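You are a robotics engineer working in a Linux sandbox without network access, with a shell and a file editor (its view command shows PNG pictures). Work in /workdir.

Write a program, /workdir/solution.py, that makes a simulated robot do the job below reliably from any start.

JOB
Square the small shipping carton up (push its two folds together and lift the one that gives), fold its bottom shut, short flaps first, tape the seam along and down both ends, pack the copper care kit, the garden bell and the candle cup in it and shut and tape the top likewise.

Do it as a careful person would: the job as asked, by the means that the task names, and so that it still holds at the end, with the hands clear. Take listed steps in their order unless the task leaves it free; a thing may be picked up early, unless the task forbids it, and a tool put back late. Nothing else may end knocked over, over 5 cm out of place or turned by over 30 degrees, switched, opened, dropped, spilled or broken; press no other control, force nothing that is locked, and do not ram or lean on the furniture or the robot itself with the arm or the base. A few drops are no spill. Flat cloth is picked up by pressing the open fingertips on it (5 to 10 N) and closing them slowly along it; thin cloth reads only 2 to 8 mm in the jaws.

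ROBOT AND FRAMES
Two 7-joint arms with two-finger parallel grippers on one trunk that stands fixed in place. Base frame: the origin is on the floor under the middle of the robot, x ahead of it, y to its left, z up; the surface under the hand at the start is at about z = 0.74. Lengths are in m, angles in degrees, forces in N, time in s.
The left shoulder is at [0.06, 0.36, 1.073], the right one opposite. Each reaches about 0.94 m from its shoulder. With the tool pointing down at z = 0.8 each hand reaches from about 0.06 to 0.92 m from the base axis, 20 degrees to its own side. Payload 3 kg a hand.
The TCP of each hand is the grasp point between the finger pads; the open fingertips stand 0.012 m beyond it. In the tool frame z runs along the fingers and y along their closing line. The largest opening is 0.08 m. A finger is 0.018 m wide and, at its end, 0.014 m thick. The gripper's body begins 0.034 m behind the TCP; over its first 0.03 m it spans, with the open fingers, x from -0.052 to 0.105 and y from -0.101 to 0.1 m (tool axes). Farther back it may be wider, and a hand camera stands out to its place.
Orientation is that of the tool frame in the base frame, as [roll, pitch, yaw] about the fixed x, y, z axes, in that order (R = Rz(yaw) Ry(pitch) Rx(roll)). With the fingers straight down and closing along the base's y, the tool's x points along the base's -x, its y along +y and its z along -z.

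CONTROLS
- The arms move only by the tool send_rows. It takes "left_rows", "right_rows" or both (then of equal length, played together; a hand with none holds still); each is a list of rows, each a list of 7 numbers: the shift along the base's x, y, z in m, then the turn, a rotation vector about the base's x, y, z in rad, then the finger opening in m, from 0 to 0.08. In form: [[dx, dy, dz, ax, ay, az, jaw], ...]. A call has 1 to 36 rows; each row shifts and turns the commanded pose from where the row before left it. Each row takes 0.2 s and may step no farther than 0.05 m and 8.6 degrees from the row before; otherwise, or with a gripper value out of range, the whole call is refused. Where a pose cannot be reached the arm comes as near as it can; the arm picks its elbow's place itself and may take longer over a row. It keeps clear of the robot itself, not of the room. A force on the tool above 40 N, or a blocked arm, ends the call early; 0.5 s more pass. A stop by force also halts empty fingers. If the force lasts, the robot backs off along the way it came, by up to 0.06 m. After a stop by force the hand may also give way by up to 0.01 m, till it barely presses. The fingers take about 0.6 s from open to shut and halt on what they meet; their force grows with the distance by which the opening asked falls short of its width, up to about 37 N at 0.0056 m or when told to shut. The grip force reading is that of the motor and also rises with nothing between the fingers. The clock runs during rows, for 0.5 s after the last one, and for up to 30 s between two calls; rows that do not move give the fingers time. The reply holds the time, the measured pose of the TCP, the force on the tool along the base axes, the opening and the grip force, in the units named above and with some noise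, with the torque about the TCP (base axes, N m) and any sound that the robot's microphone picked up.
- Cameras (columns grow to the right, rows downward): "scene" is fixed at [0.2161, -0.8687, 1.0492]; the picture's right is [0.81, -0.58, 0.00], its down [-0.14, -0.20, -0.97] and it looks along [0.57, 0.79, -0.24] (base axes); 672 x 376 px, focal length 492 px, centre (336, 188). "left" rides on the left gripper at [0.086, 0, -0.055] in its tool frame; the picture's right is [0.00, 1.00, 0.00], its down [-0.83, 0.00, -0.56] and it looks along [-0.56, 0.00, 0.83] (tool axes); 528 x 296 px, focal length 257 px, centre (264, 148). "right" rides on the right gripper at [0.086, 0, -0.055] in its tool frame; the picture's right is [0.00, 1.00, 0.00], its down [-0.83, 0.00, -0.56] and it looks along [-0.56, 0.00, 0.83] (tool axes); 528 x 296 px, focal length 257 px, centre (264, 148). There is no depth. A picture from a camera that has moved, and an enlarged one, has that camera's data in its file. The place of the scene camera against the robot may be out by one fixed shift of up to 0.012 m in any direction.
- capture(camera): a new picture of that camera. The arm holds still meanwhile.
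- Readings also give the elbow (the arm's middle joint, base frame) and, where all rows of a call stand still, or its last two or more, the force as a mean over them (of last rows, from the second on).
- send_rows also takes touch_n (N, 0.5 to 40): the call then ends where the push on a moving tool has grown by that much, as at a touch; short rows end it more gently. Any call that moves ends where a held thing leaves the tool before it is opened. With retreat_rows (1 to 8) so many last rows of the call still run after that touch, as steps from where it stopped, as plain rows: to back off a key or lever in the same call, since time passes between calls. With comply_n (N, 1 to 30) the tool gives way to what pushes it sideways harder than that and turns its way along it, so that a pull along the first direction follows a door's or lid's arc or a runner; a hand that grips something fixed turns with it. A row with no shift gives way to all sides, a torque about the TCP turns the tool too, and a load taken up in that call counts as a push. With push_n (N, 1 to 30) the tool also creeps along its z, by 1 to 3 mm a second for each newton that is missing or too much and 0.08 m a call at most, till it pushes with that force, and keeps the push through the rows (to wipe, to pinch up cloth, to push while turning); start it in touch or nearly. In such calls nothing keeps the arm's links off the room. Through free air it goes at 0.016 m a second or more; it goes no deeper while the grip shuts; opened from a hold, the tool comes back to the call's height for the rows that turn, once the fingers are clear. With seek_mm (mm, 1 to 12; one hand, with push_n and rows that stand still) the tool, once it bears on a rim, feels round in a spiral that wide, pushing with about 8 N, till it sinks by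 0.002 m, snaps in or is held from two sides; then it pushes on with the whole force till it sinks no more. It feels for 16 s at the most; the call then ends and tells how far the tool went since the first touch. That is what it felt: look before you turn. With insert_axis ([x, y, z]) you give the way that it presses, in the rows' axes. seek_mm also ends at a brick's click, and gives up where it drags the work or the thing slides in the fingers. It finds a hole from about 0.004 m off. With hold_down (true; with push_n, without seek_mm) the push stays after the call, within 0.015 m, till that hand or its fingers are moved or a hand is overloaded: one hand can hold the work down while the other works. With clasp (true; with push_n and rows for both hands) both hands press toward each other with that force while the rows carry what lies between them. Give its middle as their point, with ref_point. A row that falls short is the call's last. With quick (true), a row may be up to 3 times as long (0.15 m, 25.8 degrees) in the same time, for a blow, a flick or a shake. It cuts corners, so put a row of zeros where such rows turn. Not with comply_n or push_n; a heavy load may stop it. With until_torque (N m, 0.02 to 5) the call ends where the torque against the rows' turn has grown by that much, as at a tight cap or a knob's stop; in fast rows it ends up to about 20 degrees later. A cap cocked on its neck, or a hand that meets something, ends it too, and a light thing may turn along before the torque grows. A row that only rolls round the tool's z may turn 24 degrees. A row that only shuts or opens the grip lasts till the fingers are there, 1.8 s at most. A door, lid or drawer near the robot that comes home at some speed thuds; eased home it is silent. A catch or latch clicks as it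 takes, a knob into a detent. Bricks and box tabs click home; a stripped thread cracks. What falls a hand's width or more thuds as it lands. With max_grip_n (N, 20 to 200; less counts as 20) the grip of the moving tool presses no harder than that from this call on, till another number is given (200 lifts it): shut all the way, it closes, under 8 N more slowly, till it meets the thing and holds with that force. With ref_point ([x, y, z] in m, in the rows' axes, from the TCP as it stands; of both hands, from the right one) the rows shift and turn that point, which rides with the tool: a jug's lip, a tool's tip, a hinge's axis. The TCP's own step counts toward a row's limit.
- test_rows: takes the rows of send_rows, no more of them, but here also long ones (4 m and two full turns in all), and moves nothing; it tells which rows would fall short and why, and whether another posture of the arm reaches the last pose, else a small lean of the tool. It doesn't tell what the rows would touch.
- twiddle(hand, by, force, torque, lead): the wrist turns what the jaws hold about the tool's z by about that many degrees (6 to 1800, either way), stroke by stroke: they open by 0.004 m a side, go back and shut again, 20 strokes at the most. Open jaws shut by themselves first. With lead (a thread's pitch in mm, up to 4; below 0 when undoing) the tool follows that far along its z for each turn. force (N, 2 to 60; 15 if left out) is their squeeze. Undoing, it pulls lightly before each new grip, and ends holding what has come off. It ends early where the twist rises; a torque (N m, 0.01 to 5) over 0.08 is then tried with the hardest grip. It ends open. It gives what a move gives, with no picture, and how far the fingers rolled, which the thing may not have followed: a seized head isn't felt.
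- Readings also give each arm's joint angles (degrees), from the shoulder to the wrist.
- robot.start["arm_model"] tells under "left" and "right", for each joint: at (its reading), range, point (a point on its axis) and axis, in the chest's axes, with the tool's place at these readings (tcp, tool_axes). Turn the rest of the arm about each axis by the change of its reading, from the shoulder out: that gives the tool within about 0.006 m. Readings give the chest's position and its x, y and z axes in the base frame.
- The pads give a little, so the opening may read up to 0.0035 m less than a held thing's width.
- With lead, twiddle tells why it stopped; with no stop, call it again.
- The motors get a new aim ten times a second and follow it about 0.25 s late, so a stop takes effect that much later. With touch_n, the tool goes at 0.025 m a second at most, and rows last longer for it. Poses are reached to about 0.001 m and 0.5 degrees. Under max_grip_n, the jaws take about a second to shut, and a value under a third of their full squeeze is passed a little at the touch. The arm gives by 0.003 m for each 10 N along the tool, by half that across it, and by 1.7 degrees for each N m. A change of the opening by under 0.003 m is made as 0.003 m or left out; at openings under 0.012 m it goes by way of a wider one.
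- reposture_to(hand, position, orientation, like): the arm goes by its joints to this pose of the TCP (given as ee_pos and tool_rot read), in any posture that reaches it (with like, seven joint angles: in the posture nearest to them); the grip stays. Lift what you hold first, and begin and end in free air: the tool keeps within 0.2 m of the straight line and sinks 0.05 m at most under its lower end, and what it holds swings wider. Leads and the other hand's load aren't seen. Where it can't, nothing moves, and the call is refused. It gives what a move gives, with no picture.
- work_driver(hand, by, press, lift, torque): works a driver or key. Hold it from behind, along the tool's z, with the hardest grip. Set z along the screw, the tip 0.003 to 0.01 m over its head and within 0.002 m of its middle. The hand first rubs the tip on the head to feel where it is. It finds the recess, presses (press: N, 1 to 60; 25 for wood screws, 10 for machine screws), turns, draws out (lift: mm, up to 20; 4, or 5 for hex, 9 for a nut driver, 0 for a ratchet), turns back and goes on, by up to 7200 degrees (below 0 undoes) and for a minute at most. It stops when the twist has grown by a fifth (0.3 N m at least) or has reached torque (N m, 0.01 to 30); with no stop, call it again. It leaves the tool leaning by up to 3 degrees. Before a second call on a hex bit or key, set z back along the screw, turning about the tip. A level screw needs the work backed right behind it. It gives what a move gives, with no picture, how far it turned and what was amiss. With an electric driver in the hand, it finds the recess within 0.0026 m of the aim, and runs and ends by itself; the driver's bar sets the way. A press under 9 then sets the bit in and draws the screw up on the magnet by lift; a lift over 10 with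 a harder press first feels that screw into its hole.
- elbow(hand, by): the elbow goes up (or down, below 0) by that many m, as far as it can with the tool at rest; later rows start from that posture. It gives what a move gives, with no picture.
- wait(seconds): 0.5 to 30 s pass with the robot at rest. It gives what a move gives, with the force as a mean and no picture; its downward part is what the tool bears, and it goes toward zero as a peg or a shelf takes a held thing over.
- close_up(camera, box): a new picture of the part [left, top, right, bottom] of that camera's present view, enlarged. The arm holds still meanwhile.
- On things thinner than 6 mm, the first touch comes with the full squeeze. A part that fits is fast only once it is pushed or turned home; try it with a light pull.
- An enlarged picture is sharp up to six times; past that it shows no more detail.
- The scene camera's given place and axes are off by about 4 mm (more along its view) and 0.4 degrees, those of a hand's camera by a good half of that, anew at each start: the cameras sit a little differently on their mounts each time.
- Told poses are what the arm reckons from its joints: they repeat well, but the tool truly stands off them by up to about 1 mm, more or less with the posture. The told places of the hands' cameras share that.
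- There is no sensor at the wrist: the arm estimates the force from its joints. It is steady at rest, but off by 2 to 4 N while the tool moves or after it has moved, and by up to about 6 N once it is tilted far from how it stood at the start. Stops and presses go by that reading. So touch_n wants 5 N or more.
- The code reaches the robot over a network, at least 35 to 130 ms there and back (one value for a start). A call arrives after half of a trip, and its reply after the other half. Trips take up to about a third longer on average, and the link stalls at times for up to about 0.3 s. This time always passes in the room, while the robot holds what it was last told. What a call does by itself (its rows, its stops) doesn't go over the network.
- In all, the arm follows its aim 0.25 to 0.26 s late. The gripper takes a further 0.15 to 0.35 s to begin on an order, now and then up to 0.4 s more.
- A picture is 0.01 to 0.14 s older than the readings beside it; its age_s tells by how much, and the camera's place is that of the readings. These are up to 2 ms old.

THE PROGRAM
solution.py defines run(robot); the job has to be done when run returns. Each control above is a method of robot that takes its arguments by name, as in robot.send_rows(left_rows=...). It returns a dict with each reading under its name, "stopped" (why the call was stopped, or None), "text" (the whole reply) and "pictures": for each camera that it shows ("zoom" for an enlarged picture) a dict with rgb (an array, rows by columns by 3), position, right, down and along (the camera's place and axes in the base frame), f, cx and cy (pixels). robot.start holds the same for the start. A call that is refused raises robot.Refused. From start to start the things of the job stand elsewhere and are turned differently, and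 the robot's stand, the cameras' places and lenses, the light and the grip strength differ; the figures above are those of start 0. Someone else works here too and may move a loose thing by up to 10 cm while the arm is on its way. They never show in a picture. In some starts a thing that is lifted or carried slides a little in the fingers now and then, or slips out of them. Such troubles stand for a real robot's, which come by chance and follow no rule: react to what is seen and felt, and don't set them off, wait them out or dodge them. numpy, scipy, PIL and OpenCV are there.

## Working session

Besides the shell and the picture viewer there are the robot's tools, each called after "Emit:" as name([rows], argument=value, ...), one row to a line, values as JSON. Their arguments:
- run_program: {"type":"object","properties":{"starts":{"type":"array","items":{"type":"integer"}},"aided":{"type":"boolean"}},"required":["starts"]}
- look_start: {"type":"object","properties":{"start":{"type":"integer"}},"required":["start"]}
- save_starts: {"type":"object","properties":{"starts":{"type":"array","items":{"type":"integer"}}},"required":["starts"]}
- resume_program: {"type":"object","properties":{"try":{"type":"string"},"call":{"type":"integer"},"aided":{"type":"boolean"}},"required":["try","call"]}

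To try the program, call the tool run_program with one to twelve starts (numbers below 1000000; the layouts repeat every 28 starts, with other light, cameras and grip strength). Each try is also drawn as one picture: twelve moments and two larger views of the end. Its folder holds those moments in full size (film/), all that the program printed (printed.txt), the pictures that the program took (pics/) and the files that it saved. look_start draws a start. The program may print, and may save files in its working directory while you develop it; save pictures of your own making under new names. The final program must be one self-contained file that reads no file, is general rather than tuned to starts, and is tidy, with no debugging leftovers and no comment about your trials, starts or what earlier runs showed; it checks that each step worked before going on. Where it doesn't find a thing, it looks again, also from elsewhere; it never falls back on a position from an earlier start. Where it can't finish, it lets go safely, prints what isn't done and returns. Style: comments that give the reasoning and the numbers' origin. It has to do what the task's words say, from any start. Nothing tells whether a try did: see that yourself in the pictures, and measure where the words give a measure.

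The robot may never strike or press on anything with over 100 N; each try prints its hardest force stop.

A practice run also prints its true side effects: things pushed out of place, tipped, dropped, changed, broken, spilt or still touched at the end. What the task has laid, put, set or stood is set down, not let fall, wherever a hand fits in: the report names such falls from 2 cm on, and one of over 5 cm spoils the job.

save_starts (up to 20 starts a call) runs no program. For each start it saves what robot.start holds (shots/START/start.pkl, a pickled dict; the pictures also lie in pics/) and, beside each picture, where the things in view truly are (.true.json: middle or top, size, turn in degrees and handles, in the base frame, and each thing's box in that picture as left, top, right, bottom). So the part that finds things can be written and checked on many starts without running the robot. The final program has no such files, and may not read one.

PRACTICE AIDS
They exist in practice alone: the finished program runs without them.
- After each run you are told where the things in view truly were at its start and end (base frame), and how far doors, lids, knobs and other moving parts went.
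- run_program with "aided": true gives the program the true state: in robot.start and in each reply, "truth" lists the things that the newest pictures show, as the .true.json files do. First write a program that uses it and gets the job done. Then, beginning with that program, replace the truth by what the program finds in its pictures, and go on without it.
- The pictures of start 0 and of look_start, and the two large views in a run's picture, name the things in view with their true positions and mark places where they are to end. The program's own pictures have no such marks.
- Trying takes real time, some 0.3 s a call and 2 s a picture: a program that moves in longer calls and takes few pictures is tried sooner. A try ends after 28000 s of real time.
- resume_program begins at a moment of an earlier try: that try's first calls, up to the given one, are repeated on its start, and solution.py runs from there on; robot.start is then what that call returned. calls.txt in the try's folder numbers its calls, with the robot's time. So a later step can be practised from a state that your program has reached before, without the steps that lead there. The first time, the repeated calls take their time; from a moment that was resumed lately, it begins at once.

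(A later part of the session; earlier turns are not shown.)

```bash
cd /workdir && cat src/c_things.py src/d_1_views.py
```

```text
# ---------------------------------------------------------------------------------------
# The things of the job (sizes measured on them)
# ---------------------------------------------------------------------------------------
BOARD = 0.0036           # thickness of the corrugated board
HALF_LONG = 0.1118       # middle of the box to the middle of a short wall
HALF_SHORT = 0.0768      # middle of the box to the middle of a long wall
WALL = 0.111             # height of the walls
FLAP = 0.075             # hinge to free edge
FLAT_SHEAR = -88.0       # the flat carton is a tube that is sheared this far


def block(low, high):
    """The corners of a block whose edges run along the axes."""
    return np.array([(x, y, z) for x in (low[0], high[0]) for y in (low[1], high[1])
                     for z in (low[2], high[2])], float)


def rings(*profile):
    """Points of a body of revolution about z, from (height, radius) pairs."""
    around = np.arange(0, 360, 10)
    return np.vstack([np.column_stack([r * cos(around), r * sin(around), np.full(len(around), z)])
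                      for z, r in profile])


class Box(namedtuple("Box", "stance centre yaw shear flaps", defaults=(0.0, (0.0,) * 4))):
    """The carton. `stance` is "lying" (on a long wall), "inverted" (on its top flaps) or
    "upright". `centre` is the point of the table under its middle, `yaw` the direction
    of the long walls and `shear` how far the short walls lean that way. On the flat
    carton, yaw thus points from the raised fold, which gives, to the other one.
    `flaps` holds how far the upper flaps are bent inward: the short ones at +along and
    -along, then the long ones at +across and -across."""

    @property
    def is_flat(self):
        return self.shear < -80

    @property
    def along(self):
        return heading(self.yaw)

    @property
    def across(self):
        return heading(self.yaw + 90)

    @property
    def hinge(self):
        """Height over the table of the upper long flaps' hinges."""
        return FLAP + WALL + 0.0005 if self.stance == "inverted" else WALL + 0.002

    def point(self, along, across, up):
        """A point in the box's own directions; `up` counts from the long flaps' hinges."""
        return self.centre + along * self.along + across * self.across + (self.hinge + up) * EZ

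    def shape(self):
        """Convex parts: the four upper flaps, the walls as one, and straight lower flaps."""
        long, short = HALF_LONG - BOARD / 2, HALF_SHORT - BOARD / 2     # inside
        if self.stance == "lying":
            wide, axis = EZ, -self.across
            middle = self.centre + (BOARD + short * cos(self.shear)) * EZ
        else:
            wide, axis, middle = self.across, EZ, self.point(0, 0, -WALL / 2)
        slanted = wide * cos(self.shear) + self.along * sin(self.shear)
        square = self.along * cos(self.shear) - wide * sin(self.shear)
        # Of each wall: the middle of its inside, its direction, its outward normal and
        # its half length. The short flaps are hinged one board lower than the long ones.
        sides = [(middle + s * long * self.along, slanted, s * square, short, BOARD) for s in (1, -1)]
        sides += [(middle + s * short * slanted, self.along, s * wide, long, 0.0) for s in (1, -1)]
        upper, walls, lower = [], [], []
        for (inside, direction, out, half, lowered), angle in zip(sides, self.flaps):
            centre = inside + out * BOARD / 2
            panel = block((-half, -BOARD / 2, -WALL / 2), (half, BOARD / 2, WALL / 2))
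            flap = block((0.002 - half, -BOARD / 2, 0), (half - 0.002, BOARD / 2, FLAP))
            bent = [direction, out * cos(angle) + axis * sin(angle), axis * cos(angle) - out * sin(angle)]
            hinge = (WALL / 2 + 0.001 - lowered) * axis
            walls.append(centre + panel @ [direction, out, axis])
            upper.append(centre + hinge + flap @ bent)
            lower.append(centre - hinge + flap @ [direction, out, -axis])
        return upper + [np.vstack(walls)] + ([] if self.stance == "upright" else lower)


SIZE = {"kit": (0.092, 0.050, 0.032), "bell": (0.053, 0.053, 0.051), "cup": (0.049, 0.049, 0.038)}
GOOD_SHAPE = {
    "kit": [block((-0.045, -0.0247, 0), (0.045, 0.0247, 0.033))],
    "bell": [rings((0, 0.0263), (0.002, 0.0263), (0.011, 0.021)),
             rings((0.011, 0.021), (0.025, 0.0197), (0.032, 0.0135), (0.038, 0.003))],
    "cup": [rings((0, 0.0225), (0.038, 0.0233))]}
# Tipped over, the kit lies on a long side, the cup on its wall, the bell on rim and shoulder.
TIPPING = {"kit": rot(EX, 90), "bell": rot(EY, 102), "cup": rot(EY, 90)}


class Good(namedtuple("Good", "name centre yaw tipped", defaults=(0.0, False))):
    """A thing to be packed; `centre` is the point of the table under its middle, and `yaw`
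    the direction of the kit's long side or of a tipped round one's axis."""

    @property
    def tilt(self):
        return TIPPING[self.name] if self.tipped else np.eye(3)

    @property
    def size(self):
        return np.abs(self.tilt.round() @ SIZE[self.name])

    @property
    def round(self):
        return self.name != "kit" and not self.tipped

    def shape(self):
        R = rot(EZ, self.yaw) @ self.tilt
        parts = [(part - SIZE[self.name][2] / 2 * EZ) @ R.T for part in GOOD_SHAPE[self.name]]
        lowest = min(part[:, 2].min() for part in parts)
        return [self.centre + part - lowest * EZ for part in parts]


GUN_HEIGHT = 0.029                      # of the gun's origin, as it lies
ROLL_AT, ROLL_RADIUS = vec(0.1295, 0.027, 0), 0.053
ROLLER_AT = vec(0.2368, -0.0324, 0)     # the pressure roller
HANDLE = np.vstack([block((-0.058, -y, -z), (0.0685, y, z)) for y, z in ((0.0105, 0.0135), (0.006, 0.018))])
ROLL = ROLL_AT + rings((-0.0235, ROLL_RADIUS), (0.027, ROLL_RADIUS))
HUB = ROLL_AT + rings((0.0257, 0.037))
ROLLER = ROLLER_AT + rings((-0.024, 0.012), (0.024, 0.012))
# After a fall the gun can stand on edge: on the end of its handle and on the roll or the
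# roller. These are its tilts and the heights of its origin.
GUN_ON_EDGE = (rot(EY, -21) @ rot(EX, -90), 0.032), (rot(EY, -6.5) @ rot(EX, 90), 0.017)

# The gun is held by the very front of its handle: what the roller presses with is limited
# by the leverage that prises the jaws open. The camera is over the handle's rear, which
# keeps the last joint in its range from one end wall to the other. In the gun's frame:
GUN_GRIP = Pose(vec(0.062, 0, 0), leaning(180, -10))


def slid_grip(slide):
    """GUN_GRIP after the gun has slid in the jaws by (x, z, turn about y)."""
    back = rot(EY, -slide[2])
    return Pose(GUN_GRIP.p - back @ vec(slide[0], 0, slide[1]), back @ GUN_GRIP.R)


class Gun(namedtuple("Gun", "p R")):
    """The tape gun's frame: origin in the middle of the handle, x toward the nose, z along
    the axis of the roll (up as it lies on the table)."""

    @property
    def yaw(self):
        return azimuth(self.R[:, 0])

    @property
    def lies_flat(self):
        return self.R[2, 2] > 0.9

    def place(self, points):
        return self.p + points @ self.R.T


# ---------------------------------------------------------------------------------------
# Pictures, and fitting a known shape to them
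# ---------------------------------------------------------------------------------------
def ramp(x, low, high):
    return np.clip((x - low) / (high - low), 0, 1)


# Colours by two ratios that shade does not change: warm = log(R/B), green = log(G/sqrt(RB)),
# both 0 on the table. Measured (warm, green): floor and tissue box (0.15, 0), board
# (0.5 to 0.9, 0.05), copper (0.7, -0.05), tape (1.1, 0.2), the gun's red (1, -0.5), the
# kit's blue (-0.8, 0) and the cup's green (-0.1, 0.3). The limits lie between these.
COLOURS = {
    "brown": lambda warm, green: ramp(warm, 0.15, 0.4) * ramp(green, -0.3, -0.15),
    "copper": lambda warm, green: ramp(warm, 0.4, 0.6) * ramp(green, 0.05, 0.0),
    "orange": lambda warm, green: ramp(warm, 0.6, 0.9) * ramp(green, 0.02, 0.12),
    "red": lambda warm, green: ramp(warm, 0.1, 0.3) * ramp(green, -0.1, -0.25),
    "red or orange": lambda warm, green: ramp(warm, 0.25, 0.6),
    "blue": lambda warm, green: ramp(warm, -0.2, -0.45),
    "green": lambda warm, green: ramp(warm, 0.45, 0.25) * ramp(green, 0.06, 0.16),
    "green or brown": lambda warm, green: np.maximum(ramp(warm, 0.15, 0.4), ramp(green, 0.06, 0.16)),
}


def sample(image, pixels):
    """Interpolated values at an array of (column, row); 0 outside the picture."""
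    pixels = np.clip(pixels, -9, 9999).astype(np.float32)
    return cv2.remap(image, pixels[..., 0], pixels[..., 1], cv2.INTER_LINEAR)


class View:
    """A hand camera's picture. A shape is a list of convex parts, each an array of points."""

    def __init__(self, hand, picture, pose, white, mount):
        self.hand, self.picture, self.mount = hand, picture, mount
        self.position = vec(*picture["position"])
        self.axes = np.array([picture[axis] for axis in ("right", "down", "along")], float)
        # The added 4 keeps the grain of black pixels from passing for colour.
        self.rgb = ((picture["rgb"] + 4.0) / white).astype(np.float32)
        red, green, blue = cv2.split(np.log(cv2.GaussianBlur(self.rgb, (0, 0), 0.7)))
        self.warm, self.green, self.light = red - blue, green - (red + blue) / 2, green
        self.masks = {}
        finger = np.vstack([block((-0.012, -0.002, -0.03), (0.012, 0.016, 0.014)),
                            block((-0.014, 0.004, -0.03), (0.014, 0.03, -0.015))]) + pose.jaw / 2 * EY
        self.free = 1 - self.draw([pose.p + finger * (1, side, 1) @ pose.R.T for side in (1, -1)])

    def mask(self, colour):
        if colour not in self.masks:
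            mask = self.masks[colour] = COLOURS[colour](self.warm, self.green).astype(np.float32)
            if colour == "blue":       # fill in the kit's white lettering
                solid = np.uint8(mask > 0.9)
                for patch in cv2.findContours(solid, cv2.RETR_EXTERNAL, cv2.CHAIN_APPROX_SIMPLE)[0]:
                    cv2.fillConvexPoly(mask, cv2.convexHull(patch), 1)
        return self.masks[colour]

    def in_camera(self, points, mount=None):
        """`mount` is how the camera sits off its told place: a turn and a shift."""
        mount = self.mount if mount is None else mount
        return ((points - self.position) @ self.axes.T - mount[3:]) @ matrix(mount[:3])

    def project(self, points, mount=None):
        local = self.in_camera(points, mount)
        flat = local[..., :2] / np.maximum(local[..., 2:], 0.003)
        # Pixel (0, 0) covers the picture's coordinates from 0 to 1.
        return self.picture["f"] * flat + (self.picture["cx"] - 0.5, self.picture["cy"] - 0.5)

    def faces(self, shape):
        return all(self.in_camera(part)[:, 2].min() > 0.003 for part in shape)

    def draw(self, shape):
        canvas = np.zeros(self.rgb.shape[:2], np.float32)
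        for part in shape:
            corners = np.round(self.project(part) * 16).astype(np.int32)
            cv2.fillConvexPoly(canvas, cv2.convexHull(corners), 1, shift=4)
        return canvas

    def ignore(self, shape):
        self.free *= 1 - self.draw(shape)

    def share(self, shape, colour):
        """How much of what is in sight of a shape has this colour."""
        area = self.draw(shape) * self.free
        return float((area * self.mask(colour)).sum() / max(area.sum(), 1))

    def from_above(self, image, xs, ys, z):
        """The image as it falls on a level plane: a row for each x, a column for each y."""
        return sample(image, self.project(np.stack(np.meshgrid(xs, ys, z, indexing="ij"), -1)[:, :, 0]))

    def outline(self, shape):
        """Spots 3 pixels apart round the shape's outline, as far as it is in sight: the
        two points that each lies between, how far between, its pixel and its normal."""
        pixels = self.project(np.vstack(shape))
        ends, first = [], 0
        for part in shape:
            hull = cv2.convexHull(pixels[first:first + len(part)].astype(np.float32), returnPoints=False)
            ends.append(first + np.column_stack([hull, np.roll(hull, -1)]))
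            first += len(part)
        ends = np.vstack(ends)
        sides = pixels[ends[:, 1]] - pixels[ends[:, 0]]
        reached = np.cumsum(np.linalg.norm(sides, axis=1) + 1e-9)
        way = np.arange(0, reached[-1], max(3.0, reached[-1] / 30000))     # OpenCV's limit
        side = np.searchsorted(reached, way)
        length = np.diff(reached, prepend=0)[side]
        between = (1 - (reached[side] - way) / length)[:, None]
        spots = pixels[ends[side, 0]] + between * sides[side]
        normals = sides[side, ::-1] * (1, -1) / length[:, None]
        drawn = self.draw(shape)
        inner, outer = (spots - 2.5 * normals)[None], (spots + 2.5 * normals)[None]
        keep = ((sample(drawn * self.free, inner) > 0.9) & (sample((1 - drawn) * self.free, outer) > 0.9))[0]
        return ends[side][keep], between[keep], spots[keep], normals[keep]

    def edges(self, spots, normals, colour, reach):
        """How far along each normal the colour ends, in pixels; NaN where it does not."""
        steps = np.arange(-reach - 3, reach + 3.1, 0.5)
        pixels = spots[:, None] + steps[:, None] * normals[:, None]
        kernel = np.r_[0, np.ones(5), 0, -np.ones(5), 0].astype(np.float32)[None] / 5
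        drop = cv2.filter2D(sample(self.mask(colour), pixels), -1, kernel)[:, 6:-6]
        best = np.argmax(drop - 0.2 * np.abs(steps[6:-6]) / reach, axis=1)
        rows = np.arange(len(spots))[:, None]
        window = rows, best[:, None] + np.arange(13)
        # To a fraction of a pixel: each colour across the edge is a blend of those on
        # its two sides, and the inner one's parts add up to the edge's place.
        colours = sample(self.rgb, pixels)[window]
        inner, outer = colours[:, :2].mean(axis=1)[:, None], colours[:, -2:].mean(axis=1)[:, None]
        plane = np.cross(inner, outer)
        of_inner = np.maximum((np.cross(colours, outer) * plane).sum(axis=2), 0)
        of_outer = np.maximum((np.cross(inner, colours) * plane).sum(axis=2), 0)
        blend = (of_inner / (of_inner + of_outer + 1e-12))[:, 2:-2]
        found = (drop[rows[:, 0], best] > 0.4) & (sample(self.free, pixels)[window].min(axis=1) > 0.9)
        return np.where(found, steps[best + 6] + 0.5 * (blend.sum(axis=1) - 4.5), np.nan)


def overlap(views, shape, colour):
    """Pixels of the shape that have the colour, less those that have not."""
    return sum(float((view.draw(shape) * view.free * (2 * view.mask(colour) - 1)).sum()) for view in views)


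def climb(score, start, strides):
    """Raise a score by steps along one parameter at a time, halving them four times."""
    best, top = vec(*start), score(start)
    for scale in (1, 0.5, 0.25, 0.125, 0.0625):
        for _ in range(8):
            before = top
            for step in np.diag(strides)[np.nonzero(strides)] * scale:
                for trial in (best + step, best - step):
                    value = score(trial)
                    if value > top:
                        best, top = trial, value
                        break
            if top == before:
                break
    return best


def fit(views, shapes, start, spread, mounts=None):
    """Move the outlines of shapes(parameters), a dict by colour, onto the pictures' edges.
    `spread` is how far each parameter may be expected to be off its start. With
    mounts(parameters), a dict by hand, the cameras' mounts are fitted too.
    Returns the parameters and the share of the outline that has met an edge."""
    start, spread = vec(*start), vec(*spread)

    def mount(view, x):
        return mounts(x)[view.hand] if mounts else view.mount

    def misses(x):
        points = {colour: np.vstack(shape) for colour, shape in shapes(x).items()}
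        parts = []
        for view, colour, ends, between, goals, normals in matches:
            a, b = view.project(points[colour], mount(view, x))[ends.T]
            parts.append(((a + between * (b - a) - goals) * normals).sum(axis=1))
        return np.concatenate(parts)

    x = start
    for reach in (9, 5, 3, 2):
        matches, total = [], 0
        for view in views:
            view.mount = mount(view, x)
            for colour, shape in shapes(x).items():
                ends, between, spots, normals = view.outline(shape)
                if len(spots) and view.faces(shape):
                    total += len(spots)
                    offsets = view.edges(spots, normals, colour, reach)
                    goals, found = spots + offsets[:, None] * normals, np.isfinite(offsets)
                    matches.append((view, colour, ends[found], between[found], goals[found], normals[found]))
        if total < 12:
            return x, 0.0
        for _ in range(3):
            miss = misses(x)
            slope = np.column_stack([(misses(x + step) - miss) * 1000 for step in np.diag(spread) / 1000])
            # Edges of other things count the less the farther off they are. Neighbouring
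            # spots err alike, so each is only trusted to about 2 pixels.
            weighted = slope.T / (1 + (miss / (0.35 * reach)) ** 2) / 2 ** 2
            x = x - spread * np.linalg.solve(weighted @ slope + np.eye(len(x)),
                                             weighted @ miss + (x - start) / spread)
    return x, float((np.abs(misses(x)) < 1.5).sum() / total)
```

```bash
cd /workdir && cat src/d_2_eyes.py
```

```text
# ---------------------------------------------------------------------------------------
# Finding the things
# ---------------------------------------------------------------------------------------
GOOD_COLOUR = {"kit": "blue", "bell": "brown", "cup": "green or brown"}
NEAREST = 0.0165                                # the hand cameras' least distance
CELL = 0.004                                   # of the maps of the table
MAP_X = np.arange(0.44, 0.98, CELL)            # up to the leaflet, whose drawings are brown too
MAP_Y = np.arange(-0.85, 0.52, CELL)


def disc(radius):
    """A kernel that averages a map over a disc."""
    steps = np.arange(-int(radius / CELL), int(radius / CELL) + 1) * CELL
    inside = (np.hypot(*np.meshgrid(steps, steps)) <= radius).astype(np.float32)
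    return inside / inside.sum()


def peaks(response, count):
    """The places on the table of a map's highest peaks, at least 40 mm apart."""
    response, places = response.copy(), []
    for _ in range(count):
        row, column = np.unravel_index(np.argmax(response), response.shape)
        if response[row, column] < 0.15:
            break
        places.append(vec(MAP_X[row], MAP_Y[column], TABLE))
        cv2.circle(response, (int(column), int(row)), int(0.04 / CELL), 0, -1)
    return places


def colour_map(views, colour, height):
    """Where the views show a colour at this height over the table."""
    def total(image_of):
        return sum(view.from_above(image_of(view), MAP_X, MAP_Y, TABLE + height) for view in views)
    return total(lambda view: view.free * view.mask(colour)) / np.maximum(total(lambda view: view.free), 1)


def moved(thing, x):
    return thing._replace(centre=vec(x[0], x[1], TABLE), yaw=x[2])


def scaled(thing, x):
    """The shape of a thing at (x, y, yaw, scale). A camera that sits a few millimetres
    off along its view shows things 1 or 2 % too large or too small."""
    thing = moved(thing, x)
    return [thing.centre + x[3] * (part - thing.centre) for part in thing.shape()]


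class Eyes:
    """Each find_ method returns a thing as it is seen now, or raises Trouble."""

    def __init__(self, robot, arms):
        self.robot, self.arms = robot, arms
        self.mount = {hand: np.zeros(6) for hand in HANDS}
        self.white = {}
        self.views = []         # the newest ones

    def shoot(self, *hands):
        views = self.views = []
        for hand in hands:
            picture, pose = self.robot.capture(camera=hand)["pictures"][hand], self.arms.pose(hand)
            if hand not in self.white:
                self.white[hand] = self.table_colour(View(hand, picture, pose, 1.0, self.mount[hand]))
            views.append(View(hand, picture, pose, self.white[hand], self.mount[hand]))
        return views

    @staticmethod
    def table_colour(view):
        """Each camera has its own colour cast, which its first picture of the table shows."""
        xs, ys = np.arange(0.6, 0.87, 0.01), np.arange(-0.6, 0.26, 0.01)
        free, warm, rgb = (view.from_above(image, xs, ys, TABLE)
                           for image in (view.free, view.warm, view.rgb))
        bare = (free > 0.9) & (warm < np.percentile(warm[free > 0.9], 20) + 0.25)
        return np.median(rgb[bare] / rgb[bare][:, 1:2], axis=0) * np.median(rgb[bare][:, 1])

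    @staticmethod
    def find_left_edge(view):
        """The y at which the pale table top drops into the dark."""
        ys = np.arange(0.56, 0.2, -0.002)
        brightness = view.from_above(np.exp(view.light), np.arange(0.58, 0.86, 0.005), ys, TABLE)
        return ys[3:-3][np.argmax(np.median(brightness[:, 6:] - brightness[:, :-6], axis=0))]

    # ----- carton ----------------------------------------------------------------------
    def find_flat(self, views):
        brown = colour_map(views, "brown", 0.01) - colour_map(views, "orange", 0.01)
        for place in peaks(cv2.filter2D(brown, -1, disc(0.15)), 1):
            guess = Box("lying", place, 90.0, FLAT_SHEAR)
            rough = max((climb(lambda x: overlap(views, moved(guess, x).shape(), "brown"),
                               (*place[:2], yaw), (0.03, 0.03, 16)) for yaw in (45, 90, 135)),
                        key=lambda x: overlap(views, moved(guess, x).shape(), "brown"))
            # The dark slots between the upper layer's flaps are 35 mm off the middle,
            # away from the fold that gives.
            flat = moved(guess, rough)
            if self.slots(views, flat._replace(yaw=flat.yaw + 180)) > self.slots(views, flat):
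                flat = flat._replace(yaw=wrap(flat.yaw + 180))
            x, met = fit(views, lambda x: {"brown": scaled(flat, x)},
                         (*flat.centre[:2], flat.yaw, 1), (0.02, 0.02, 5, 0.008))
            self.met = met; self.more = x[3], max(view.share(scaled(flat, x), "brown") for view in views)  # DEV
            if met > 0.4 and max(view.share(scaled(flat, x), "brown") for view in views) > 0.93:
                return moved(flat, x)
        raise Trouble("the flat carton is not in sight")

    @staticmethod
    def slots(views, flat):
        """How much darker than the board the darkest line near the slots' place is."""
        along = np.arange(0.02, 0.05, 0.001)[:, None, None]
        across = np.r_[-0.12:-0.065:0.005, 0.065:0.12:0.005][None, :, None]
        points = flat.centre + 0.009 * EZ + along * flat.along + across * flat.across
        lines = [sample(view.light, view.project(points)).mean(axis=1) for view in views]
        return max(np.median(line) - line.min() for line in lines)

    def calibrate(self, views, flat):
        """Fit the cameras' mounts together with the flat carton, seen from several sides.
        The mounts are known to be off by about 0.25 degrees and 2 to 3 mm."""
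        def mounts(x):
            return {"left": x[3:9], "right": x[9:]}

        x, met = fit(views, lambda x: {"brown": moved(flat, x).shape()},
                     np.r_[flat.centre[:2], flat.yaw, np.zeros(12)],
                     [0.02, 0.02, 5] + [0.005, 0.005, 0.005, 0.002, 0.002, 0.003] * 2, mounts)
        if met < 0.7:
            raise Trouble("the pictures of the flat carton do not agree")
        self.mount = mounts(x)
        return moved(flat, x)

    def find_box(self, views, guesses):
        """The first of the guesses that can be made to fit well, else the best one."""
        best, top = None, 0.55
        for guess in guesses:
            box, met = self.fit_box(views, guess)
            if met > top:
                best, top = box, met
            if top > 0.75:
                break
        self.met = top  # DEV
        if best is None:
            raise Trouble("the carton is not in sight")
        return best

    @staticmethod
    def fit_box(views, guess):
        def box(x):
            return moved(guess, x)._replace(shear=x[3], flaps=tuple(x[4:]))

        def score(x):
            # A flap inside the others' outline is taken to be as expected.
            return overlap(views, box(x).shape(), "brown") - 3 * np.abs(x[4:] - guess.flaps).sum()

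        standing = guess.stance != "lying"
        x = np.r_[guess.centre[:2], guess.yaw, guess.shear, guess.flaps]
        x = climb(score, x, (0.04, 0.04, 16, 4 if standing else 24, 0, 0, 0, 0))
        for index in range(4, 8) if standing else ():
            angles = x[index], *range(-90, 100, 10)
            x = max((np.where(np.arange(8) == index, angle, x) for angle in angles), key=score)
        x = climb(score, x, (0.008, 0.008, 4, 4, 0, 0, 0, 0))
        spread = [0.01, 0.01, 4, 4] + [12 if standing else 2] * 4
        x, met = fit(views, lambda x: {"brown": box(x).shape()}, x, spread)
        return box(x), met

    @staticmethod
    def has_moved(views, box):
        """Whether a place 2 cm or more away explains the pictures clearly better."""
        views = [view for view in views if view.faces(box.shape())]

        def score(x):
            return overlap(views, moved(box, x).shape(), "brown")

        here = np.r_[box.centre[:2], box.yaw]
        best = climb(score, here, (0.04, 0.04, 0))
        return np.linalg.norm(best - here) > 0.02 and score(best) - score(here) > 0.05 * abs(score(best))

    @staticmethod
    def short_flap_angles(views, box):
        """Folded short flaps lie inside the box's outline. Their free edges are sought
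        as the step from their lit top to the dark inside."""
        angles = np.arange(66.0, 125)
        found = []
        for end in (1, -1):
            slanted = box.across * cos(box.shear) + box.along * sin(box.shear)
            inward = -end * np.cross(slanted, EZ)
            hinge = box.point(end * HALF_LONG, 0, -BOARD) + np.linspace(-0.06, 0.06, 25)[:, None] * slanted
            directions = (sin(angles)[:, None] * inward + cos(angles)[:, None] * EZ)[:, None]
            steps, counts = 0, 0
            for view in views:
                # The long flap and wall on the camera's side hide a part.
                side = np.sign((view.position - box.centre) @ box.across)
                wall = block((-HALF_LONG, side * HALF_SHORT, -WALL), (HALF_LONG, side * HALF_SHORT, 0))
                clear = view.free * (1 - view.draw([box.shape()[2 if side > 0 else 3],
                                                    np.array([box.point(*corner) for corner in wall])]))
                on, off = (view.project(hinge + (FLAP + beyond) * directions) for beyond in (-0.003, 0.003))
                seen = sample(clear, on) * sample(clear, off)
                darkening = np.clip(sample(view.light, on) - sample(view.light, off), -0.5, 1)
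                steps += (seen * darkening).sum(axis=1)
                counts += seen.sum(axis=1)
            response = steps / np.maximum(counts, 8)
            strong = np.maximum(response - 0.75 * response.max(), 0)
            found.append(float(strong @ angles / strong.sum()) if response.max() > 0.15 else 0.0)
        return found

    @staticmethod
    def is_taped(view, box, end):
        """Whether there is tape on both sides of the seam for 30 mm down the far (1) or the
        near (-1) wall. From the near end the whole top is checked too."""
        def covered(line):
            def warmth(across):
                return sample(view.warm, view.project(np.array([[box.point(x, across, z) for x, z in line]])))

            # Seen at a slant the glossy tape pales, but it stays 0.28 warmer than the board.
            board = np.median([warmth(-0.05), warmth(0.05)])
            return all(np.mean(warmth(across) > board + 0.13) > 0.8 for across in (-0.008, 0.008))

        return (covered([(end * (HALF_LONG + BOARD / 2), up) for up in np.arange(-0.03, -0.007, 0.002)]) and
                (end > 0 or covered([(along, BOARD) for along in np.arange(-0.105, 0.106, 0.005)])))

    # ----- goods -----------------------------------------------------------------------
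    @staticmethod
    def is_in_box(name, view, box):
        """From above, each good shows a few hundred pixels of its colour in the opening."""
        colour = {"kit": "blue", "bell": "copper", "cup": "green"}[name]
        opening = view.draw([np.array([box.point(x, y, 0) for x in (-0.105, 0.105) for y in (-0.07, 0.07)])])
        lit = cv2.blur(view.mask(colour) * (view.light > -2.2), (3, 3)) > 0.7
        return (opening * view.free * lit).sum() > 60

    def find_good(self, name, views, box):
        """On the table, beside the carton. It is only taken to lie tipped over if it does
        not fit standing."""
        for view in views:
            view.ignore(box.shape())
        chart = colour_map(views, GOOD_COLOUR[name], 0.02)
        patch, surroundings = (cv2.filter2D(chart, -1, disc(radius)) for radius in (0.024, 0.06))
        places = peaks(1.6 * patch - 2 * surroundings, 4)
        best, top = None, 0.5
        for tipped, yaws in ((False, (0, 60, 120) if name == "kit" else (0,)), (True, range(0, 360, 60))):
            needed = top + 0.2 * tipped
            for start in [Good(name, place, yaw, tipped) for place in places for yaw in yaws]:
                good, rating = self.rate_good(views, start)
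                if rating > max(top, needed):
                    best, top = good, rating
            if top > 0.75:
                break
        self.met = top  # DEV
        if best is None:
            raise Trouble(f"the {name} is not in sight")
        return best

    @staticmethod
    def rate_good(views, start):
        colour = GOOD_COLOUR[start.name]
        turn = 0 if start.round else 16
        x = climb(lambda x: overlap(views, scaled(start, x), colour),
                  (*start.centre[:2], start.yaw, 1), (0.008, 0.008, turn, 0))
        x, met = fit(views, lambda x: {colour: scaled(start, x)}, x, (0.01, 0.01, max(turn, 0.001), 0.012))
        good = moved(start, x)
        # Seen from above, bell and cup are both copper discs; the cup's wall adds green.
        areas = [view.draw(good.shape()) * view.free for view in views]
        green = sum((area * view.green).sum() for area, view in zip(areas, views)) / max(np.sum(areas), 1)
        if good.name != "kit" and (green > 0.015) != (good.name == "cup"):
            return good, 0.0
        return good, met * min(1.0, max(view.share(good.shape(), colour) for view in views) / 0.7)

    # ----- tape gun --------------------------------------------------------------------
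    def find_gun(self, views):
        """The gun as it lies on the table, found by its red hub; or else standing on edge,
        found by its red handle."""
        for place in peaks(cv2.filter2D(colour_map(views, "red", 0.055), -1, disc(0.035)), 2):
            gun, met = self.fit_gun(views, place, np.eye(3), GUN_HEIGHT)
            self.met = met  # DEV
            if met > 0.5:
                return gun
        fits = [self.fit_gun(views, place, tilt, height) for tilt, height in GUN_ON_EDGE
                for place in peaks(cv2.filter2D(colour_map(views, "red", height), -1, disc(0.03)), 2)]
        gun, met = max(fits, key=lambda entry: entry[1], default=(None, 0.0))
        self.met = met; self.more = [round(entry[1], 2) for entry in fits]  # DEV
        if met < 0.55:
            raise Trouble("the tape gun is not in sight")
        return gun

    @staticmethod
    def fit_gun(views, place, tilt, height):
        flat = tilt[2, 2] > 0.9

        def gun(x):
            R = rot(EZ, x[2]) @ tilt
            return Gun(vec(x[0], x[1], TABLE + height) - R @ ROLL_AT * flat, R)

        def shapes(x):
            handle, hub, roll, roller = (gun(x).place(part) for part in (HANDLE, HUB, ROLL, ROLLER))
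            if flat:
                return {"red": [handle, hub], "red or orange": [handle, roll]}
            return {"red": [handle], "orange": [roll, roller]}

        def score(x):
            return sum(overlap(views, shape, colour) for colour, shape in shapes(x).items()
                       if colour != "red or orange")

        x = max((vec(*place[:2], yaw) for yaw in range(-180, 180, 6)), key=score)
        x, met = fit(views, shapes, climb(score, x, (0.008, 0.008, 4)), (0.01, 0.01, 5))
        return gun(x), met

    def find_slide(self):
        """How the gun sits off GUN_GRIP: (x, z, turn about y) in its own frame, the
        ways in which it can slide between the jaws. The right camera sees its handle from
        30 mm away and a bit of the roll."""
        view, = self.shoot("right")
        tool = self.arms.pose("right")

        def shapes(x):
            # From so near, the rest of the mount's error shows; x[3:] takes it up.
            R = tool.R @ GUN_GRIP.R.T
            turned = R @ rot(EZ, x[4]) @ rot(EY, x[2])
            gun = Gun(tool.p + R @ vec(x[0], x[3], x[1]) - turned @ GUN_GRIP.p, turned)
            # The camera shows nothing that is nearer than NEAREST, so the handle is cut there.
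            handle, forward = gun.place(HANDLE), turned[:, 0]
            missing = np.maximum(NEAREST - view.in_camera(handle)[:, 2], 0)
            handle += np.outer(missing / (forward @ view.axes[2]), forward)
            return {"red": [handle], "red or orange": [handle, gun.place(ROLL)]}

        def score(x):
            return overlap([view], shapes(x)["red"], "red")

        x = max((vec(0, 0, turn, 0, 0) for turn in range(-14, 12)), key=score)
        x = climb(score, x, (0, 0.002, 2, 0.002, 0))
        for _ in range(3):
            x, met = fit([view], shapes, x, (0.005, 0.003, 5, 0.002, 2))
        self.met = met  # DEV
        # Held too far back, the handle would look the same, but the roll would be missing.
        handle, roll = shapes(x)["red or orange"]
        view.ignore([handle])
        if met < 0.18 or view.share([roll], "red or orange") < 0.15:
            raise Trouble("the gun does not sit in the fingers as it should")
        return x[:3]
```

```bash
cd /workdir && cat src/e_1_plan.py src/e_1b_roller.py
```

```text
# ---------------------------------------------------------------------------------------
# Places, and the planning of grasps
# ---------------------------------------------------------------------------------------
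# The box stands here: within both arms' reach, with room to turn it over in front of the
# leaflet, and where the right wrist can follow the tape gun down both of its ends.
WORK = vec(0.68, -0.10, TABLE)
# The hands rest where their cameras see the box from the front left and the front right.
REST = {hand: view_pose(WORK + 0.12 * EZ, -50 * SIDE[hand], 39, 0.5) for hand in HANDS}
REST_JOINTS = {"left": (8, -5, 22, 106, 3, 74, -21), "right": (2, -17, 6, 118, 5, 75, -43)}
# Views of each hand's half of the table. The later ones are for what the first one misses.
LOOKOUTS = {
    "left": [view_pose(vec(x, y, TABLE), turn, slant, 0.57) for x, y, turn, slant in
             ((0.75, 0.12, 0, 22), (0.82, 0.26, 0, 30), (0.80, -0.02, -25, 30), (0.62, 0.12, -40, 15))],
    "right": [view_pose(vec(x, y, TABLE), turn, slant, 0.55) for x, y, turn, slant in
              ((0.79, -0.48, 0, 27), (0.82, -0.64, -15, 32), (0.80, -0.30, 15, 30), (0.62, -0.48, 30, 15))]}
LEFT_ASIDE = Pose(vec(0.5, 0.48, 1.15), DOWN)      # out of the right arm's way
OVER_ALL = 1.06     # a TCP this high clears the highest flap, 0.26 m over the table

# How the goods are held for packing and where they go. All three are stacked in the 70 mm
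# strip that the top's short flaps do not sweep: the kit across the bottom, the bell and
# the cup on it. The hand only fits into the box with its bar along the seam and its camera
# over a long wall, and the leans lift the camera over that wall.
# ahead, up: the TCP from the good's foot; across, height: the TCP in the box.
Packing = namedtuple("Packing", "ahead up lean box_lean across height")
PACKING = {"kit": Packing(0.028, 0.030, 18, 30, -0.030, 0.052),
           "bell": Packing(0.0, 0.024, 28, 28, -0.033, 0.061),
           "cup": Packing(0.0, 0.038, 6, 6, 0.022, 0.075)}
# The goods wait in a row, with room for a finger between them; by preference in this
# order, which has the tallest one farthest from the left wrist.
SLOTS = {"kit": 0.60, "cup": 0.69, "bell": 0.78}
NEAR = 0.72         # this far from its shoulder a hand still takes things in any direction

Obstacle = namedtuple("Obstacle", "centre yaw size round")


def block_points(low, high):
    axes = [np.linspace(a, b, 2 + int((b - a) / 0.015)) for a, b in zip(low, high)]
    return np.stack(np.meshgrid(*axes), -1).reshape(-1, 3)


# The open hand in its tool frame: fingers, bar, motor and camera.
HAND_POINTS = np.vstack([
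    block_points((-0.009, 0.036, -0.034), (0.009, 0.054, 0.012)),
    block_points((-0.009, -0.054, -0.034), (0.009, -0.036, 0.012)),
    block_points((-0.024, -0.101, -0.064), (0.024, 0.101, -0.034)),
    block_points((-0.052, -0.03, -0.1), (-0.03, 0.03, -0.06)),
    block_points((0.074, -0.02, -0.086), (0.113, 0.02, -0.047))])


def distance_to(points, thing):
    """How far points are beside or above a thing on the table (negative: inside it)."""
    local = (points - thing.centre) @ rot(EZ, thing.yaw)
    if thing.round:
        beside = np.hypot(local[:, 0], local[:, 1]) - thing.size[0] / 2
    else:
        beside = (np.abs(local[:, :2]) - vec(*thing.size[:2]) / 2).max(axis=1)
    return np.maximum(beside, local[:, 2] - thing.size[2])


def clearance(pose, obstacles):
    """The least distance between the open hand and the obstacles or, for all but the
    fingers, the table. The leaflet leans back from x = 0.91, or from behind the good."""
    points = HAND_POINTS @ pose.R.T + pose.p
    body = points[HAND_POINTS[:, 2] < -0.033]
    behind = max(0.91, pose.p[0] + 0.06) + 0.3 * (body[:, 2] - TABLE) - body[:, 0]
    return min([body[:, 2].min() - TABLE, behind.min()] + [distance_to(points, o).min() for o in obstacles])


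def outward(hand, p):
    """The level way from a shoulder to a point."""
    return at_height(p - SHOULDER[hand], 0)


def stretch(hand, pose):
    """From the shoulder to the wrist, which is 0.207 m behind the TCP and 0.088 m off the
    tool's axis. The arm model allows 0.715 m."""
    to_shoulder = SHOULDER[hand] - (pose.p - 0.207 * pose.R[:, 2])
    axial = to_shoulder @ pose.R[:, 2]
    return np.hypot(axial, np.linalg.norm(to_shoulder - axial * pose.R[:, 2]) - 0.088)


def raised(hand, pose, height):
    """The pose lifted to at least this height, and drawn in as far as the arm needs there."""
    pose = Pose(at_height(pose.p, max(pose.p[2], height)), pose.R)
    while stretch(hand, pose) > 0.69:
        pose = pose._replace(p=pose.p + 0.01 * unit(SHOULDER[hand] - pose.p))
    return pose


def strain(hand, pose):
    """0 where an arm reaches a pose with ease, 1 near its limits (from the arm model): its
    length; the ends of the last joint; and the end of the one before it, which lets the
    fingers lean outward by 30 degrees at 0.55 m and by 45 degrees at 0.65 m."""
    twist = SIDE[hand] * swing_twist(hand, pose.R)[1]
    out = outward(hand, pose.p)
    bend = np.degrees(np.arcsin(unit(out) @ pose.R[:, 2])) - 150 * (np.linalg.norm(out) - 0.55)
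    return max(0.0, (stretch(hand, pose) - 0.64) / 0.055,
               (twist - 75) / 25, (-190 - twist) / 30, (bend - 20) / 10)


def footprint(thing):
    corners = np.array([(x, y, 0) for x in (-0.5, 0, 0.5) for y in (-0.5, 0, 0.5)]) * thing.size
    return corners @ rot(EZ, thing.yaw).T + thing.centre


def room_around(good, obstacles):
    return min([0.05] + [distance_to(footprint(good), obstacle).min() for obstacle in obstacles])


def grasps(hand, good, ahead, up, leans, obstacles):
    """Ways to take a good, the best first, as (pose, toward, lean)."""
    rated = []
    for toward in np.arange(-180, 180, 15) if good.round else (good.yaw, good.yaw + 180):
        for lean in leans:
            pose = Pose(good.centre + ahead * heading(toward) + up * EZ, leaning(toward, lean), OPEN)
            room = clearance(pose, obstacles)
            load = max(strain(hand, pose), strain(hand, pose._replace(p=pose.p + 0.1 * EZ)))
            if room > 0.003 and load < 1.4:
                cost = load + max(0.0, 0.02 - room) / 0.01 + abs(lean) / 100
                rated.append((cost + abs(wrap(toward + 90)) / 1000, pose, toward, lean))
    return [entry[1:] for entry in sorted(rated, key=lambda entry: entry[0])]


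def transfers(hand, good, places, obstacles):
    """Ways to bring a good to one of the places, the best first, as (grasp, goal).
    A good at the very end of the reach is taken with the tips of the fingers."""
    usual = grasps(hand, good, 0.0, 0.024, (0, 10, 20, 30, 40), obstacles)
    utmost = grasps(hand, good, 0.016 - good.size[0] / 2, packing(good).up, (45,), obstacles)
    for grasp, toward, lean in usual[:8] + utmost[:3]:
        turns = (0, -30, 30, -60, 60, -90, 90) if good.round else (wrap(-90 - toward), wrap(90 - toward))
        for place in places:
            for turn in sorted(turns, key=abs):
                p = place.centre + rot(EZ, turn) @ (grasp.p - good.centre)
                goal = Pose(p, leaning(toward + turn, lean))
                if strain(hand, goal) < 0.9 and clearance(goal, obstacles) > 0.008:
                    yield grasp, goal
                    break


def packing(good):
    """A cup that lies on its side has to be held lower, by its widest part."""
    how = PACKING[good.name]
    lower = 0.012 if good.tipped and good.name == "cup" else 0.0
    return how._replace(up=how.up - lower, height=how.height - lower)


# ---------------------------------------------------------------------------------------
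# Guiding the tape gun
# ---------------------------------------------------------------------------------------
def gun_way(gun, grip, clearance):
    """The hand's poses from over a lying gun to where it hangs nose down to the right of
    the box. As it is turned, its nose (0.187 m from the fingers) stays `clearance` over
    the table, so it cannot fall far."""
    start, yaw = gun.place(GUN_GRIP.p), azimuth(gun.R[:, 0])
    way = []
    for t in np.linspace(0, 1, 7):
        early, tilt = min(1.5 * t, 1.0), 90 * t
        R = rot(EZ, yaw + early * wrap(-90 - yaw)) @ rot(EY, tilt)
        p = at_height(start + early * (vec(0.64, -0.42, 0) - start),
                      TABLE + clearance + 0.187 * sin(tilt) + GUN_HEIGHT * cos(tilt))
        way.append(Pose(p + R @ (grip.p - GUN_GRIP.p), R @ grip.R))
    return way


class Roller:
    """Moves the gun in the right hand by its roller. A place is (along, up, nose): the
    roller's axle over the seam, in the box's directions and from the top of the shut
    flaps, with the gun pointing down but its nose `nose` degrees ahead of its handle."""

    def __init__(self, arms, eyes, box):
        self.arms, self.eyes, self.box = arms, eyes, box
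        self.slide = np.zeros(3)
        self.sunk = 0.0                      # how much shorter the gun has felt than it is
        self.place = 0.134, -0.051, 8        # 8 mm off the far wall, at the strip's foot

    def pose(self, along, up, nose=0.0):
        box, grip = self.box, slid_grip(self.slide)
        forward = sin(nose) * box.along - cos(nose) * EZ
        R = np.column_stack([forward, np.cross(-box.across, forward), -box.across])
        axle = box.point(along, 0, BOARD + up) + self.sunk * forward
        return Pose(axle + R @ (grip.p - ROLLER_AT), R @ grip.R)

    def come_beside(self):
        """Over the far wall the arm would be stretched too far, so the gun comes from the side."""
        p, R, _ = self.pose(*self.place)
        self.arms.fly(right=Pose(p - vec(0.01, 0.14, 0), R))
        self.follow_slide()

    def roll(self, *places, speed=0.03):
        self.place = places[-1]
        self.arms.move(right=[self.pose(*place) for place in places], speed=speed, turn=20)

    def press(self, place, normal):
        """Set the roller with 9 N on a face of the box, which with the arm gives by 0.4 mm
        for each newton. Returns whether that force was reached."""
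        free = self.arms.force("right")
        for _ in range(4):
            self.roll(place, speed=0.015)
            missing = 9 - (self.arms.force("right") - free) @ normal
            if abs(missing) < 3:
                return True
            self.sunk += missing / 2500
        return False

    def follow_slide(self):
        """Look whether the gun has slid in the jaws, and allow for it from now on: 4 degrees
        would put the tape 12 mm off the seam. Changes within the camera's error are left out.
        Returns whether there was a change."""
        seen = self.eyes.find_slide()
        if (np.abs(seen) > (0.018, 0.012, 11)).any():
            raise Trouble("the gun has slid too far in the fingers")
        changed = np.abs(seen - self.slide) > (0.009, 0.0025, 1.3)
        if changed[0]:
            self.sunk = 0.0
        # A shift across the handle and a turn look much alike, so they go together.
        self.slide = np.where([changed[0], changed[1:].any(), changed[1:].any()], seen, self.slide)
        return changed.any()

    def leave(self):
        """Off the box and away to the right, which cuts the tape while the box is still held."""
        along, up = self.place[:2]
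        away = 0.03 * EZ if abs(along) < 0.11 and up > 0 else 0.02 * np.sign(along) * self.box.along
        p = self.arms.pose("right").p
        self.arms.move(right=[Pose(p + away), Pose(p + away - vec(0.01, 0.17, 0))], speed=0.1)
```

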